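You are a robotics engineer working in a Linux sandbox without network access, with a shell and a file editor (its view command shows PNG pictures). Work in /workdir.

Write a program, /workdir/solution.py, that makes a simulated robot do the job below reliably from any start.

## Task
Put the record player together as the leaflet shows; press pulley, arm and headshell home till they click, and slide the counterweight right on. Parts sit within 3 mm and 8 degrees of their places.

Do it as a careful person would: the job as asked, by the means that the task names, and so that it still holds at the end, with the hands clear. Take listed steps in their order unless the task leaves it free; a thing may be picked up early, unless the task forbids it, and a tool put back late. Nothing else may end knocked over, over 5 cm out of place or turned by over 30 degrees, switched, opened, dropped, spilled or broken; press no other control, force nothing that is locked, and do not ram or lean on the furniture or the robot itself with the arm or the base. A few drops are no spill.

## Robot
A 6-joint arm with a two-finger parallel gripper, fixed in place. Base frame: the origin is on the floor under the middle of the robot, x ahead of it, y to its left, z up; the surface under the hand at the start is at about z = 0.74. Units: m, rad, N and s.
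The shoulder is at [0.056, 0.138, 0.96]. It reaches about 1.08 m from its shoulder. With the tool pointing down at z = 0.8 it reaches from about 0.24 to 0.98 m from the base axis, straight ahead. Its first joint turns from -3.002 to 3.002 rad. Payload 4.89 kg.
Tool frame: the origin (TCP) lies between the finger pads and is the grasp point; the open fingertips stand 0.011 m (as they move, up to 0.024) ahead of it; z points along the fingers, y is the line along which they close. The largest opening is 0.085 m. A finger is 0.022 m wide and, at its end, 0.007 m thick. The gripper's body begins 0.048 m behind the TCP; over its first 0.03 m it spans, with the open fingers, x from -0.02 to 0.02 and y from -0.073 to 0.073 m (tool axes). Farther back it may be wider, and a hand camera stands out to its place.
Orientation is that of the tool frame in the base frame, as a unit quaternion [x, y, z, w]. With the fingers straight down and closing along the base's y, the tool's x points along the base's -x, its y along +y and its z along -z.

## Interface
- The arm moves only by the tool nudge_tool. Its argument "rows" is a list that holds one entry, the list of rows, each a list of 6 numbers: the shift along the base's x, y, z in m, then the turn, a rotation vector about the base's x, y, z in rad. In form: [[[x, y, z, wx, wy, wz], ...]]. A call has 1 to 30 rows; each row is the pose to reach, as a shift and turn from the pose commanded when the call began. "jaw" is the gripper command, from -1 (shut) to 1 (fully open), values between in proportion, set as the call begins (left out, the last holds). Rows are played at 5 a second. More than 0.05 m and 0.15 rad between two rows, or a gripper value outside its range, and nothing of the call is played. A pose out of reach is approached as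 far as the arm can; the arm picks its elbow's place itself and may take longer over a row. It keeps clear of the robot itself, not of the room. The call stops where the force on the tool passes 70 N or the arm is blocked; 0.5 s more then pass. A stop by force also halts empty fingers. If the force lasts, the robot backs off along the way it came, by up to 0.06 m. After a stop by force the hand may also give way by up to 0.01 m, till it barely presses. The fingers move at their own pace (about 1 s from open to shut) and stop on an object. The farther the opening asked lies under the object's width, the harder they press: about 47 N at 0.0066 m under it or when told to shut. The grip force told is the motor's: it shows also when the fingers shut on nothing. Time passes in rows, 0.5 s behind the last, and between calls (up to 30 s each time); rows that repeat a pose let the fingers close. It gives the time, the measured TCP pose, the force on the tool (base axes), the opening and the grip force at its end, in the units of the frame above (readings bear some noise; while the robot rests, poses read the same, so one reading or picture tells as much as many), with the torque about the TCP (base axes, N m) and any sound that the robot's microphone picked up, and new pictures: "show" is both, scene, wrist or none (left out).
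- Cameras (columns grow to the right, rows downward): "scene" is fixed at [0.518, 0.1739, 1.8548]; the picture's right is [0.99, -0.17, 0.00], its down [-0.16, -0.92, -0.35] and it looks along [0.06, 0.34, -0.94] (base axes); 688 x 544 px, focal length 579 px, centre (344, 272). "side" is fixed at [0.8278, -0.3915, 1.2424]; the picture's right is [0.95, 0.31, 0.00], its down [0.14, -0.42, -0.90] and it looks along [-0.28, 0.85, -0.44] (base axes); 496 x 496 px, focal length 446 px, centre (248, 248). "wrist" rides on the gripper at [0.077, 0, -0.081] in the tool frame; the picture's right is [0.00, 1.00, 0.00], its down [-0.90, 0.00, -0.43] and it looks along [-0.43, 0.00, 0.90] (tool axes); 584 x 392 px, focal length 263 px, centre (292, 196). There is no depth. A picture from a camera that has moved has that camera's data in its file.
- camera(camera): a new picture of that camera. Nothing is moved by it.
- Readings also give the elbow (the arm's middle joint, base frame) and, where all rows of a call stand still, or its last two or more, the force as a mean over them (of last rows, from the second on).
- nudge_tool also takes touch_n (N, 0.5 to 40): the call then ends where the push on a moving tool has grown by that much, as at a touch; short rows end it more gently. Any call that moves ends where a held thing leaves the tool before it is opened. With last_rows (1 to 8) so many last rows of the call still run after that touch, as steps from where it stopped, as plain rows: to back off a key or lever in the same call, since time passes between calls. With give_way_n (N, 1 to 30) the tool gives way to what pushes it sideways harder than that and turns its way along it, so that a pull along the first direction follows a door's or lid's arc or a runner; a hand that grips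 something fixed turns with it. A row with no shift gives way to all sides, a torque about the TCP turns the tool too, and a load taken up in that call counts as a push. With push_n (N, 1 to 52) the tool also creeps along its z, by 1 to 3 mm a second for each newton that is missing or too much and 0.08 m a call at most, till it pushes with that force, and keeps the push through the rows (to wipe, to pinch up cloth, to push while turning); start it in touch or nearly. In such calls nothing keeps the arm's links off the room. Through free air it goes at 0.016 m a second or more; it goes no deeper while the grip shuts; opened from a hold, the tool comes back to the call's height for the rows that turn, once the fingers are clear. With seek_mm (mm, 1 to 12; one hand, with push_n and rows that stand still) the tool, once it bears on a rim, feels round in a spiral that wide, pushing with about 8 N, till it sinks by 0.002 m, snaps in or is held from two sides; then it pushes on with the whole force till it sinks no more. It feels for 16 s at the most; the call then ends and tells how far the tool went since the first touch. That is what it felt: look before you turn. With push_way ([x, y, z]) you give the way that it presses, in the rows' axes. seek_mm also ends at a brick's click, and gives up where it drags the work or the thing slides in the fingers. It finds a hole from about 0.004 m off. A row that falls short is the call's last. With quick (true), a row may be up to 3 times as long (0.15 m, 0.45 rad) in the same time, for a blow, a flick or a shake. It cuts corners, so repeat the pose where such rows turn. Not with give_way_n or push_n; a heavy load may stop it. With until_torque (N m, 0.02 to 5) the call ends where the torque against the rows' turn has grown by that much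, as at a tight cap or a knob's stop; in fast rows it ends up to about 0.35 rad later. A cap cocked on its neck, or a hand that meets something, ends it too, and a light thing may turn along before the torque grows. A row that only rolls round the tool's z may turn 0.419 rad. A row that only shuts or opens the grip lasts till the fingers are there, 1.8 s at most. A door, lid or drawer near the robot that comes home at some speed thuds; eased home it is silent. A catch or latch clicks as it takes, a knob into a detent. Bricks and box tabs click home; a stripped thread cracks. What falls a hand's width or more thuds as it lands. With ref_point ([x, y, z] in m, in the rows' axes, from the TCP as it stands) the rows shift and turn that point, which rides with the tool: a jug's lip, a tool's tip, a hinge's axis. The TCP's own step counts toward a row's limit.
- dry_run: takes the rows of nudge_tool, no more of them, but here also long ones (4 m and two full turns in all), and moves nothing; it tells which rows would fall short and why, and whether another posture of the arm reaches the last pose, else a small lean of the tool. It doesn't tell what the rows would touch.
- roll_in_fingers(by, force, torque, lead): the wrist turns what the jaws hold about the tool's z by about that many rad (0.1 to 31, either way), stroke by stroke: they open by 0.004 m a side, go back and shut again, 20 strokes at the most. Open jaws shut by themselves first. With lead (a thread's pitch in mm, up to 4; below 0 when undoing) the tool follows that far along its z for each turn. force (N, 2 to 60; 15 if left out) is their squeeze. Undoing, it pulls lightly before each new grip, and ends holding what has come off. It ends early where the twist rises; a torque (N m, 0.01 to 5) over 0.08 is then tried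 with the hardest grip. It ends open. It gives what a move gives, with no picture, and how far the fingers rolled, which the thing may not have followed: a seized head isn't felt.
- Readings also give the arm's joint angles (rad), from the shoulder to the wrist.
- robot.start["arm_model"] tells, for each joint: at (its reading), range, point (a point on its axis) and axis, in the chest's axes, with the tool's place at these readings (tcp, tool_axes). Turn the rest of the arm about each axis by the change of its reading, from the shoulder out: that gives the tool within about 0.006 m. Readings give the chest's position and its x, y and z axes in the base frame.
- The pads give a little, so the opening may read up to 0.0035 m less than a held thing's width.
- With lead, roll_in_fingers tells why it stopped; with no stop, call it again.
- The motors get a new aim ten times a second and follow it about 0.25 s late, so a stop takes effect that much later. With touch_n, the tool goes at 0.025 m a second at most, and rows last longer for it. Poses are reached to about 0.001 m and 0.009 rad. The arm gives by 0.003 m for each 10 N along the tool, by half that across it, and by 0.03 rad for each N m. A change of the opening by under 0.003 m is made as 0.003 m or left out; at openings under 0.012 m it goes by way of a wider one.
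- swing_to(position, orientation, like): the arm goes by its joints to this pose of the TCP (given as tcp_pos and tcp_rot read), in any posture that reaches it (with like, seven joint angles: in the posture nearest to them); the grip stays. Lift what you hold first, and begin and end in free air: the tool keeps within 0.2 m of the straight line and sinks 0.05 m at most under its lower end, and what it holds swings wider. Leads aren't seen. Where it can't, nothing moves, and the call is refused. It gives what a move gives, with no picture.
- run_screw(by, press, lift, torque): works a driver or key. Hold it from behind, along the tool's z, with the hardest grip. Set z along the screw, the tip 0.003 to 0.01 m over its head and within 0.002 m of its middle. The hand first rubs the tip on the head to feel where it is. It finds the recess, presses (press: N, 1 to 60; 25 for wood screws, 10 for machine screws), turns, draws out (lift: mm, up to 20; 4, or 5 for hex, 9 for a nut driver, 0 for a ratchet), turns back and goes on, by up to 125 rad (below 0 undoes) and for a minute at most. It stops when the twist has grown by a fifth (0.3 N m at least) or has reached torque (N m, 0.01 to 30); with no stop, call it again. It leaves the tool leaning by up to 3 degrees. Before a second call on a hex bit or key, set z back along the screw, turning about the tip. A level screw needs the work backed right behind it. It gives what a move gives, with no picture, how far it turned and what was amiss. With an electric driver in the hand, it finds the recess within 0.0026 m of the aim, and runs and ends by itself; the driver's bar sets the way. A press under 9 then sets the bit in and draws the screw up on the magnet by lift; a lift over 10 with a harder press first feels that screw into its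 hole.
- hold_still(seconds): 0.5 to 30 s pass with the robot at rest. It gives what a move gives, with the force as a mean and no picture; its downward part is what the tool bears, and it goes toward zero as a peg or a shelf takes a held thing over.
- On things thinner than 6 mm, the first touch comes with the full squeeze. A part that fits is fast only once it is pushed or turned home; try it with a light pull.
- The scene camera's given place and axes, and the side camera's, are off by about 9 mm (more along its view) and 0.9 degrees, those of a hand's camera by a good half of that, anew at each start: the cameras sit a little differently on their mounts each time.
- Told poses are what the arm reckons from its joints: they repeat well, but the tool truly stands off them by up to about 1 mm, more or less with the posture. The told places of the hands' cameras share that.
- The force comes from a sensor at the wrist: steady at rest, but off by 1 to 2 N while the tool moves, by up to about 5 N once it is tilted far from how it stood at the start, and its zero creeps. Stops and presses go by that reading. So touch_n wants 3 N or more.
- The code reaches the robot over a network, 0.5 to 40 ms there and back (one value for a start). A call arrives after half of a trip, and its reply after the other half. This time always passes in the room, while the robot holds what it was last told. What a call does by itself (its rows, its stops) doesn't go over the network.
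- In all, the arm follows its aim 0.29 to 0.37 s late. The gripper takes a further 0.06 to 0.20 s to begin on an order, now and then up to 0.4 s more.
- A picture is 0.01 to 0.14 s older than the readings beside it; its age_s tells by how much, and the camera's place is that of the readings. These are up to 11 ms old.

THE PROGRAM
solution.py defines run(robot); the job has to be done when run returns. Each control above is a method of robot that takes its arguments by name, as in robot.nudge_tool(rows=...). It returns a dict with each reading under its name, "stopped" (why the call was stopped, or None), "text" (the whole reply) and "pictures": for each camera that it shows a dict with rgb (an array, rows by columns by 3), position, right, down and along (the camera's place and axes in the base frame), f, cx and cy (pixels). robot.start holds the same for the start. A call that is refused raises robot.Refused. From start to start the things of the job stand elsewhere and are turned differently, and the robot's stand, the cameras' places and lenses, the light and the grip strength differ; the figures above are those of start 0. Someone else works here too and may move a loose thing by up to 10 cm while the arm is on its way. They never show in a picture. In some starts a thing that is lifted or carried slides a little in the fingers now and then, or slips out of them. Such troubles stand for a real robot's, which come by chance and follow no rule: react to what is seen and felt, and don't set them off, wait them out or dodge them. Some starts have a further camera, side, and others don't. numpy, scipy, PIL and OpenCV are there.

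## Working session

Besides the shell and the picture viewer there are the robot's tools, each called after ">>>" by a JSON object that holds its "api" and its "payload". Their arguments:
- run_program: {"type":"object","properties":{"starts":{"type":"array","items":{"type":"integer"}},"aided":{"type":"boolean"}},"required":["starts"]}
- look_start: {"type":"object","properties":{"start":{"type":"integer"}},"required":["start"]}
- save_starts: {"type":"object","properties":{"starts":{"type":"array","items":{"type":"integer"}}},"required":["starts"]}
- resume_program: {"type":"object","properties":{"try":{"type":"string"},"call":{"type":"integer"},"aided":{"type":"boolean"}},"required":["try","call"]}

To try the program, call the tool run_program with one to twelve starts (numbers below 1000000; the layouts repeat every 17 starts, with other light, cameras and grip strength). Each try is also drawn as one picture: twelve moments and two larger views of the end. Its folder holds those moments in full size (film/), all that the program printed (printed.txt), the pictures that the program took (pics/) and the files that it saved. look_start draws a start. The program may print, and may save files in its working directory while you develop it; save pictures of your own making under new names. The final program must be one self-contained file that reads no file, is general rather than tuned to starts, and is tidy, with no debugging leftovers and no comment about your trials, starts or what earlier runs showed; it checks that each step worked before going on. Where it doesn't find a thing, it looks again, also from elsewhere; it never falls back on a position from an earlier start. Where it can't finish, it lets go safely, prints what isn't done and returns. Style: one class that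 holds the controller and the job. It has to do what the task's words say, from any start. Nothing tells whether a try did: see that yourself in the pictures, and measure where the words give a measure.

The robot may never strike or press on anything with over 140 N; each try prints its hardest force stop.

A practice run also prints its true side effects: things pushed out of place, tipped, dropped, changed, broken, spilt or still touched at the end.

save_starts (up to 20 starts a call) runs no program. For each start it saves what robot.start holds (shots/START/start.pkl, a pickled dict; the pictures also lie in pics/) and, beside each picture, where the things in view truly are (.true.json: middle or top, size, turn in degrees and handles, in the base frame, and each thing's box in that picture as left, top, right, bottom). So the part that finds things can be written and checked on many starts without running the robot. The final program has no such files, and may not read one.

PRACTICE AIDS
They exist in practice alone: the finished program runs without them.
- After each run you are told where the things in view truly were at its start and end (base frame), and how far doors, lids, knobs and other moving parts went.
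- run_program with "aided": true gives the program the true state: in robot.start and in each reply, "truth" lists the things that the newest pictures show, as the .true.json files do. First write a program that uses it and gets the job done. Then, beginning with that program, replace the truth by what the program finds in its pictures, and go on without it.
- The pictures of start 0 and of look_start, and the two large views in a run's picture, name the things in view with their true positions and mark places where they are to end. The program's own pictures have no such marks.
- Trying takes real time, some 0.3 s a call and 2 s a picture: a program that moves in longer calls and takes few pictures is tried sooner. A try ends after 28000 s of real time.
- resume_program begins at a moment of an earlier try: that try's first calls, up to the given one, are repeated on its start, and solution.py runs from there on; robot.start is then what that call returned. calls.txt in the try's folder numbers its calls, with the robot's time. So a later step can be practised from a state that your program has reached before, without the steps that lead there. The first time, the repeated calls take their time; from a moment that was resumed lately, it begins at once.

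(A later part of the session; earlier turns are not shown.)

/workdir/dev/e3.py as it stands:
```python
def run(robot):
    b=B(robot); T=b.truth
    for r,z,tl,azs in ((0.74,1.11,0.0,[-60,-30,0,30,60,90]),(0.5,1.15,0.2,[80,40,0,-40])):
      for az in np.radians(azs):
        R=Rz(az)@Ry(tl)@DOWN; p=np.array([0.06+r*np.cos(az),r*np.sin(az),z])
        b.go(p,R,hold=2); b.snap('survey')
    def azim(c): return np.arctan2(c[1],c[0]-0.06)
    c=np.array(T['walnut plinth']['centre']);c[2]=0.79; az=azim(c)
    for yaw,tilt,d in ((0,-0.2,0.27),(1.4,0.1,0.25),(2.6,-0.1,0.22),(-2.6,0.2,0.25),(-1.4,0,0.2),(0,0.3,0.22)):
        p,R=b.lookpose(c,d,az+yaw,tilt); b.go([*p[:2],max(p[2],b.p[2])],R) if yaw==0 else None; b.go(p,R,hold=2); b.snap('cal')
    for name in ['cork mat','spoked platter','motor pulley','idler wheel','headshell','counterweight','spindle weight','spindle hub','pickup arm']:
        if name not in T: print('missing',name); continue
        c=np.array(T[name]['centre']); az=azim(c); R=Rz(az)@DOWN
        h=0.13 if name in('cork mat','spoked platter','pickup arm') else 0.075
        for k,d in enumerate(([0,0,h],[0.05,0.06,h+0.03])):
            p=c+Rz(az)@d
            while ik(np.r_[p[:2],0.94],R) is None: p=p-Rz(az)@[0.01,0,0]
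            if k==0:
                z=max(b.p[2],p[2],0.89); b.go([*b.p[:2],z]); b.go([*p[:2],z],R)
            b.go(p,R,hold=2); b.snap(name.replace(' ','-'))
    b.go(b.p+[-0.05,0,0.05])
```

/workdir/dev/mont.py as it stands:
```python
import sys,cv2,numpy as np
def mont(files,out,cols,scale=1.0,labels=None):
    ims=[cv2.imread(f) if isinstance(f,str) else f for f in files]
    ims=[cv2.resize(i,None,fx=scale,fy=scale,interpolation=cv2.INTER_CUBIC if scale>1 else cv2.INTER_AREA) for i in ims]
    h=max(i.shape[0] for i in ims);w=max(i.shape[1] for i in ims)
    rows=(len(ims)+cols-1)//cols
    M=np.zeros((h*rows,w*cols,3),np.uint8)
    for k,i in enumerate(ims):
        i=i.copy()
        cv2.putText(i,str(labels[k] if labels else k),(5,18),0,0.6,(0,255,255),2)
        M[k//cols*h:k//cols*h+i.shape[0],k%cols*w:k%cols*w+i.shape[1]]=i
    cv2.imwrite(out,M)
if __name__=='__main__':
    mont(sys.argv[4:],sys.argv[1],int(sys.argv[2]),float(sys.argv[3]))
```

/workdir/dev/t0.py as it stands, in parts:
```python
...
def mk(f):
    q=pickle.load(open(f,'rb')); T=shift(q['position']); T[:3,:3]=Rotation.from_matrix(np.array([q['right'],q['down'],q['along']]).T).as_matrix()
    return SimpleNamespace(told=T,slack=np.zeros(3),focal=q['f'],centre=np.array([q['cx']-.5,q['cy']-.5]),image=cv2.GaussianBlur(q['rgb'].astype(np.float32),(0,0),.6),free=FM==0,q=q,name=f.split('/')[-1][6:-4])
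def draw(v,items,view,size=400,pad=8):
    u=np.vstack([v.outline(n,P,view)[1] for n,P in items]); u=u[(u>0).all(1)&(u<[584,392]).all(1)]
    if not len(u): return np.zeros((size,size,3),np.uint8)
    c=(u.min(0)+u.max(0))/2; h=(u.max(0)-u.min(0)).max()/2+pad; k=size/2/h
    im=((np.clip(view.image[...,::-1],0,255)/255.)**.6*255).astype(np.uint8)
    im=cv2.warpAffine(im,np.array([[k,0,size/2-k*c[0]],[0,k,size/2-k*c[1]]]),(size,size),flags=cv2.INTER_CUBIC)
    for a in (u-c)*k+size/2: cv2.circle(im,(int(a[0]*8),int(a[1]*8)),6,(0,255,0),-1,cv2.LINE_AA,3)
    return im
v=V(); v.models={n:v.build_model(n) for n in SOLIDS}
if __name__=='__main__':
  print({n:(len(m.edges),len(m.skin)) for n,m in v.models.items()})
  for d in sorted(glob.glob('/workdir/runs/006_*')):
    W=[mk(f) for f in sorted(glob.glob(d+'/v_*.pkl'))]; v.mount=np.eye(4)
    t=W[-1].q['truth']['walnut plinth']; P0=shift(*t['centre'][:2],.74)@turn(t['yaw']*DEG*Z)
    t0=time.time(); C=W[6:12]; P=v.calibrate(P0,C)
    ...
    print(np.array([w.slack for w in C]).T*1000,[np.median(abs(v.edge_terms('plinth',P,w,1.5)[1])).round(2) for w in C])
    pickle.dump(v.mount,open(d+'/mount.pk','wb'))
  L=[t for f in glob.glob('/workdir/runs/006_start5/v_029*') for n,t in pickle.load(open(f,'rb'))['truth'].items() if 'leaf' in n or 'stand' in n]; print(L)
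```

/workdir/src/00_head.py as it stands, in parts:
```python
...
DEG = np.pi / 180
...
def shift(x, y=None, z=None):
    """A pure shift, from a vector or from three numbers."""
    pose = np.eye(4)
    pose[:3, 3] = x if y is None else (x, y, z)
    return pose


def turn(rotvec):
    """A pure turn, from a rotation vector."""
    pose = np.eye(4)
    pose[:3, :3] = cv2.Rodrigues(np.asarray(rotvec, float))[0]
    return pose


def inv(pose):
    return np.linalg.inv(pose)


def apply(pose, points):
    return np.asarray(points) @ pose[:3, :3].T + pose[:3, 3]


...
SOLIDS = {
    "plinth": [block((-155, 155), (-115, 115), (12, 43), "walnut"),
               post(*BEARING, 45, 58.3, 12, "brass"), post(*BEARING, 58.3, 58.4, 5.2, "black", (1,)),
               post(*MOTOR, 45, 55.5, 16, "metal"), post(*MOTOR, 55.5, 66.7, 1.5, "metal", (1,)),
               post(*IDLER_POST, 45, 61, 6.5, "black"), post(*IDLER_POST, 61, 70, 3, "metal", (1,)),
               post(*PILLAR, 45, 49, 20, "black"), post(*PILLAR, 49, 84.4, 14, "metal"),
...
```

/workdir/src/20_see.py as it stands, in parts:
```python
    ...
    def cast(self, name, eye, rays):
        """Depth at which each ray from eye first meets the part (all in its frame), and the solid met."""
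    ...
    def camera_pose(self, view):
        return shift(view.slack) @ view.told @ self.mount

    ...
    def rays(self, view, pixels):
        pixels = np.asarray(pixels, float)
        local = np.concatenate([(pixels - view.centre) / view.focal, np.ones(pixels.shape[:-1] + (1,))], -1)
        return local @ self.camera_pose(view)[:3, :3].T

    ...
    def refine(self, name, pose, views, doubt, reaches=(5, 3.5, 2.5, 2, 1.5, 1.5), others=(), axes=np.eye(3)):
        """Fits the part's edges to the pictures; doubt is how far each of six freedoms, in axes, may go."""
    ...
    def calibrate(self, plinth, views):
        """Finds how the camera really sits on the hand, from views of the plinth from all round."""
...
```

```bash
cd /workdir
cat > dev/t1.py <<'E'
exec(open('/workdir/dev/t0.py').read().split("if __name__")[0])
TN={'plinth':'walnut plinth','tray':'parts board','pulley':'motor pulley','idler':'idler wheel','hub':'spindle hub','platter':'spoked platter','mat':'cork mat','weight':'spindle weight','arm':'pickup arm','counterweight':'counterweight','headshell':'headshell'}
def tpose(n,T):
    t=T.get(TN[n]); 
    if t is None: return
    c=np.array(t['centre']); Rr=turn(t['yaw']*DEG*Z)
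    if n=='counterweight': return shift(c)@Rr@turn(-90*DEG*X)
    if n=='headshell': return shift(c)@Rr@shift(-.0065,.0172,.003)
    if t['tilt'] or n=='arm': return
    return shift(c[0],c[1],t['foot_top_z'][0])@Rr
if __name__=='__main__':
  S={}
  for d in sorted(glob.glob('/workdir/runs/00[67]_*')):
    W=[mk(f) for f in sorted(glob.glob(d+'/v_*.pkl'))]; v.mount=np.eye(4); T=W[-1].q['truth']
    P=v.calibrate(tpose('plinth',T),[w for w in W if w.name=='cal']); pickle.dump(v.mount,open(d+'/mount.pk','wb'))
    tabs=[]
    for w in W:
        im=w.image; L=np.log(im+4); a=L[...,0]-L[...,1]; b=L[...,1]-L[...,2]
        m=w.free&(abs(a)<.2)&(abs(b)<.25)&(im[...,1]>50)
        w.tab=np.array([np.median(a[m]),np.median(b[m]),np.median(L[...,1][m])]); w.F=np.dstack([a,b,L[...,1]])
        tabs.append(w.tab)
    tabs=np.array(tabs); tab=np.median(tabs[:6],0); print(d[-9:],tab,tabs.std(0),np.exp(tabs[:,2].min()).round(),np.exp(tabs[:,2].max()).round(),'noise',np.median(abs(np.diff(W[-1].image,axis=1))).round(2))
    for n in TN:
        P=tpose(n,T)
        if P is None: continue
        Vs=[w for w in W if w.name==TN[n].replace(' ','-') or n=='plinth' and w.name=='cal' or n=='tray' and w.name in('headshell','idler-wheel')]
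        P=v.refine(n,P,Vs,[.002,.002,.001,.001,.001,.02])
        for w in Vs+[w for w in W if w.name=='survey']:
            px=np.stack(np.meshgrid(np.arange(0,584,2),np.arange(0,392,2)),-1).reshape(-1,2); Pi=inv(P)
            wh=v.cast(n,apply(Pi,v.camera_pose(w)[:3,3]),v.rays(w,px)@P[:3,:3])[1].reshape(196,292)
            for i,s in enumerate(SOLIDS[n]):
                m=(cv2.erode((wh==i).astype(np.uint8),np.ones((2,2)))>0)&w.free[::2,::2]
                if m.sum()>8:
                    f=w.F[::2,::2][m]-np.r_[tab[:2],w.tab[2]]; S.setdefault((s.colour,n),[]).append(f[np.random.randint(0,len(f),100)])
    for w in W:
        f=w.F[w.free&(abs(w.F[...,0]-tab[0])<.1)&(abs(w.F[...,1]-tab[1])<.1)&(w.image[...,1]>40)]-np.r_[tab[:2],w.tab[2]]; S.setdefault(('table',''),[]).append(f[np.random.randint(0,len(f),100)])
  for k in sorted(S):
    f=np.vstack(S[k]); print(k,*np.percentile(f,[5,25,50,75,95],axis=0).T)
  pickle.dump(S,open('/workdir/dev/col.pk','wb'))
E
python3 dev/t1.py
```

```text
06_start0 [0.06 0.12 4.72] [0.   0.   0.07] 88.0 116.0 noise 0.92
6_start10 [0.08 0.12 4.91] [0.   0.   0.07] 110.0 142.0 noise 0.63
6_start11 [0.06 0.12 4.74] [0.   0.   0.07] 92.0 124.0 noise 0.96
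06_start5 [0.09 0.15 4.58] [0.   0.   0.11] 66.0 112.0 noise 0.5
_start109 [0.05 0.1  4.66] [0.   0.   0.08] 89.0 128.0 noise 0.67
_start127 [0.05 0.09 4.77] [0.   0.01 0.13] 84.0 159.0 noise 0.85
7_start18 [0.09 0.11 4.58] [0.   0.01 0.07] 82.0 110.0 noise 1.2
_start184 [0.12 0.14 4.56] [0.04 0.04 0.07] 87.0 112.0 noise 0.57
_start202 [0.08 0.1  4.49] [0.06 0.05 0.09] 72.0 107.0 noise 0.58
7_start36 [0.05 0.13 4.54] [0.   0.   0.07] 78.0 108.0 noise 0.56
7_start54 [0.12 0.15 4.61] [0.04 0.04 0.07] 80.0 114.0 noise 0.71
7_start72 [0.05 0.12 4.86] [0.04 0.04 0.06] 110.0 139.0 noise 0.59
('black', 'counterweight') [0.03 0.09 0.16 0.25 0.34] [-0.02  0.08  0.19  0.38  0.58] [-1.85 -1.6  -1.45 -1.23 -0.67]
('black', 'headshell') [0.01 0.04 0.08 0.14 0.27] [-0.01  0.03  0.1   0.17  0.38] [-1.47 -1.3  -1.12 -0.79 -0.37]
('black', 'idler') [0.02 0.05 0.08 0.19 0.28] [0.01 0.05 0.11 0.26 0.46] [-1.62 -1.25 -1.09 -0.93 -0.39]
('black', 'plinth') [0.01 0.07 0.19 0.34 0.93] [-0.02  0.05  0.15  0.27  0.66] [-2.66 -2.08 -1.64 -1.24 -0.73]
('black', 'tray') [0.26 0.3  0.33 0.37 0.46] [0.42 0.54 0.62 0.74 0.96] [-1.72 -1.33 -1.15 -1.   -0.8 ]
('brass', 'headshell') [0.22 0.33 0.35 0.38 0.42] [0.58 0.77 0.89 0.97 1.12] [-0.59 -0.42 -0.35 -0.23  0.2 ]
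('brass', 'plinth') [0.19 0.29 0.34 0.41 0.84] [0.5  0.65 0.77 0.98 1.34] [-1.73 -0.8  -0.4  -0.15  0.45]
('brass', 'pulley') [0.03 0.24 0.3  0.35 0.39] [0.19 0.52 0.72 0.86 1.07] [-0.77 -0.5  -0.37 -0.14  0.46]
('brass', 'weight') [0.25 0.34 0.37 0.45 0.59] [0.47 0.85 0.96 1.12 1.54] [-1.   -0.71 -0.45 -0.31 -0.18]
('cork', 'mat') [0.33 0.36 0.38 0.39 0.4 ] [0.41 0.5  0.54 0.58 0.63] [-0.54 -0.41 -0.34 -0.29 -0.21]
('cream', 'hub') [0.02 0.03 0.03 0.04 0.07] [0.07 0.09 0.1  0.12 0.14] [0.   0.24 0.34 0.41 0.47]
('metal', 'headshell') [0.01 0.04 0.07 0.1  0.16] [0.01 0.05 0.1  0.13 0.21] [-0.36 -0.22 -0.14  0.09  0.29]
('metal', 'hub') [0.02 0.04 0.05 0.06 0.09] [0.02 0.1  0.11 0.12 0.16] [-0.27 -0.13 -0.04  0.05  0.24]
('metal', 'idler') [0.01 0.04 0.07 0.1  0.17] [0.04 0.07 0.11 0.17 0.26] [-0.53 -0.26 -0.12  0.1   0.46]
('metal', 'platter') [-0.01  0.01  0.03  0.04  0.06] [-0.01  0.02  0.04  0.06  0.09] [-0.16 -0.01  0.07  0.21  0.45]
('metal', 'plinth') [-0.01  0.02  0.05  0.09  0.32] [-0.01  0.02  0.05  0.11  0.27] [-1.69 -0.79 -0.51 -0.13  0.31]
('red', 'headshell') [0.43 0.76 0.97 1.16 1.28] [0.13 0.37 0.48 0.56 0.65] [-1.63 -1.49 -1.28 -1.01 -0.69]
('table', '') [-0.01 -0.01  0.    0.01  0.03] [-0.02 -0.01  0.    0.01  0.04] [-0.37 -0.1  -0.    0.07  0.22]
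('walnut', 'plinth') [0.18 0.31 0.37 0.41 0.45] [0.07 0.18 0.27 0.34 0.42] [-1.16 -0.9  -0.77 -0.64 -0.38]
('wood', 'tray') [0.19 0.23 0.26 0.31 0.38] [0.28 0.38 0.43 0.52 0.68] [-0.89 -0.48 -0.1   0.06  0.18]
```

```bash
cd /workdir && ls . src dev runs && cat src/00_head.py
```

```text
.:
dev
pics
runs
shots
solution.py
src
start0

dev:
a.png
b.png
base.py
c.png
col.pk
d.png
e1.py
e2.py
e3.py
fit0.py
g1.py
g2.py
g3.py
g4.py
leaf.png
m0.png
m12.png
m6.png
mont.py
ms.png
pl.pkl
t0.py
t1.png
t1.py
t2.png
t3.png
t4.png
t5.png
vw.py

runs:
002_start12
003_start12
004_start12
005_start12
006_start0
006_start10
006_start11
006_start5
007_start109
007_start127
007_start18
007_start184
007_start202
007_start36
007_start54
007_start72

src:
00_head.py
20_see.py
"""Puts the record player together with one arm, guided by the wrist camera and by touch.

Every part is described by a few cylinders and boxes. These models are matched to the
pictures to find the parts, to see how they sit in the fingers and to check each step, and
they are the obstacles when grips and moves are chosen. Poses are 4 x 4 matrices in metres;
the tables of dimensions are in millimetres.
"""
import itertools
from types import SimpleNamespace

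import cv2
import numpy as np
from scipy.spatial.transform import Rotation

MM = 0.001
DEG = np.pi / 180
X, Y, Z = np.eye(3)


def unit(v):
    return np.asarray(v, float) / np.linalg.norm(v, axis=-1, keepdims=True)


def shift(x, y=None, z=None):
    """A pure shift, from a vector or from three numbers."""
    pose = np.eye(4)
    pose[:3, 3] = x if y is None else (x, y, z)
    return pose


def turn(rotvec):
    """A pure turn, from a rotation vector."""
    pose = np.eye(4)
    pose[:3, :3] = cv2.Rodrigues(np.asarray(rotvec, float))[0]
    return pose


def inv(pose):
    return np.linalg.inv(pose)


def apply(pose, points):
    return np.asarray(points) @ pose[:3, :3].T + pose[:3, 3]


def twisted(pose, twist):
    """The pose after a shift and a turn about its own origin, both in the outer axes."""
    result = turn(twist[3:]) @ pose
    result[:3, 3] = pose[:3, 3] + twist[:3]
    return result


def twist_between(start, end):
    rotvec = Rotation.from_matrix(end[:3, :3] @ start[:3, :3].T).as_rotvec()
    return np.r_[end[:3, 3] - start[:3, 3], rotvec]


def angle_between(a, b):
    return np.arccos(np.clip(unit(a) @ unit(b), -1, 1))


def aligned(pose, own, way):
    """The pose turned about its origin, as little as can be, so that its axis own lies along way."""
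    now = pose[:3, :3] @ own
    axis = np.cross(now, way)
    if np.linalg.norm(axis) < 1e-9:
        axis = np.cross(now, [0.6, 0.48, 0.64])
    return twisted(pose, np.r_[0, 0, 0, unit(axis) * angle_between(now, way)])


def heading(vector):
    return np.arctan2(vector[1], vector[0])


def post(x, y, low, high, radius, colour, rims=(0, 1)):
    """A cylinder along z; rims names the ends whose rim shows as an edge."""
    return SimpleNamespace(frame=shift(x * MM, y * MM, 0), radius=radius * MM, colour=colour, rims=rims,
                           low=np.array([-radius, -radius, low]) * MM, high=np.array([radius, radius, high]) * MM)


def rod(low, high, radius, colour, rims=(0, 1)):
    """A cylinder on the y axis."""
    solid = post(0, 0, low, high, radius, colour, rims)
    solid.frame = turn(-90 * DEG * X)
    return solid


def block(xs, ys, zs, colour):
    low, high = np.array([xs, ys, zs]).T * MM
    return SimpleNamespace(frame=np.eye(4), radius=None, colour=colour, low=low, high=high)


# Places on the plinth, from the middle of its footprint.
MOTOR, IDLER_POST, BEARING, PILLAR, FORK = (-89, 49), (-69.6, 29.6), (-40, 0), (108, 55), (108, -45)
# Platter and mat: radius of the hub, outer radius of the windows, half the width of a spoke.
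WINDOW = (22.1 * MM, 58 * MM, 9.1 * MM)

SOLIDS = {
    "plinth": [block((-155, 155), (-115, 115), (12, 43), "walnut"),
               post(*BEARING, 45, 58.3, 12, "brass"), post(*BEARING, 58.3, 58.4, 5.2, "black", (1,)),
               post(*MOTOR, 45, 55.5, 16, "metal"), post(*MOTOR, 55.5, 66.7, 1.5, "metal", (1,)),
               post(*IDLER_POST, 45, 61, 6.5, "black"), post(*IDLER_POST, 61, 70, 3, "metal", (1,)),
               post(*PILLAR, 45, 49, 20, "black"), post(*PILLAR, 49, 84.4, 14, "metal"),
               post(*PILLAR, 84.4, 84.5, 5.1, "metal", (1,)), post(*FORK, 45, 96, 4.4, "black", (0,)),
               block((100.5, 115.5), (-49, -41), (96, 99), "black"),
               block((100.5, 103.1), (-49, -41), (99, 105.5), "black"),
               block((112.9, 115.5), (-49, -41), (99, 105.5), "black")],
    "tray": [block((-115, 115), (-150, 150), (0, 9.5), "wood"),
             post(-75, 20, 10, 22, 11, "wood"), post(-75, 20, 22, 22.1, 5.3, "black", (1,)),
             post(75, 75, 10, 24, 12, "wood"), post(75, 75, 24, 24.1, 5.3, "black", (1,)),
             post(75, -25, 10, 34, 4, "wood", ()), block((68, 82), (-29, -21), (34, 44), "wood")],
    "pulley": [post(0, 0, 0, 13.2, 7, "brass"), post(0, 0, -0.1, 0, 2.3, "black", (0,))],
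    "idler": [post(0, 0, 0.4, 7, 20, "black"), post(0, 0, 0, 7.4, 12.6, "metal")],
    "hub": [post(0, 0, 0, 16, 5, "metal", ()), post(0, 0, 16, 26.3, 21, "cream"),
            post(0, 0, 26.3, 52, 3.5, "metal")],
    "platter": [post(0, 0, 0, 10, 94.7, "metal", (1,))],
    "mat": [post(0, 0, 0, 3, 91, "cork", (1,))],
    "weight": [post(0, 0, 0, 14.3, 25.8, "brass"), post(0, 0, 14.3, 24, 11, "brass", ()),
               post(0, 0, 24, 34, 18.9, "brass"), post(0, 0, -0.1, 0, 4.5, "black", (0,))],
    "arm": [post(0, 0, -17, 9.5, 13, "black"), post(0, 0, 9.5, 11.8, 8.1, "metal", (1,)),
            post(0, 0, -31, -17, 4.7, "metal", (0,)), rod(-115.2, -12, 4, "metal", ()),
            rod(-130.3, -115.2, 6.8, "black"), rod(10, 24.2, 8, "black", (1,)), rod(24.2, 56, 4.6, "metal", (1,))],
    "counterweight": [post(0, 0, -9, 9, 14.9, "black"), post(0, 0, -9.1, 9.1, 5, "black")],
    "headshell": [block((-8.7, 8.7), (-44, -6.4), (2.4, 4.8), "black"), block((-8, 8), (-42, -12.3), (-7.8, 2.4), "red"),
                  block((-8, 8), (-42, -12.3), (-12.2, -7.8), "metal"),
                  block((8.7, 22), (-35.2, -30.3), (3.3, 4.6), "black"),
                  rod(-7.1, 0, 5.5, "metal"), rod(0, 9.3, 3, "brass", (1,))],
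}
SPOKED = ("platter", "mat")
```

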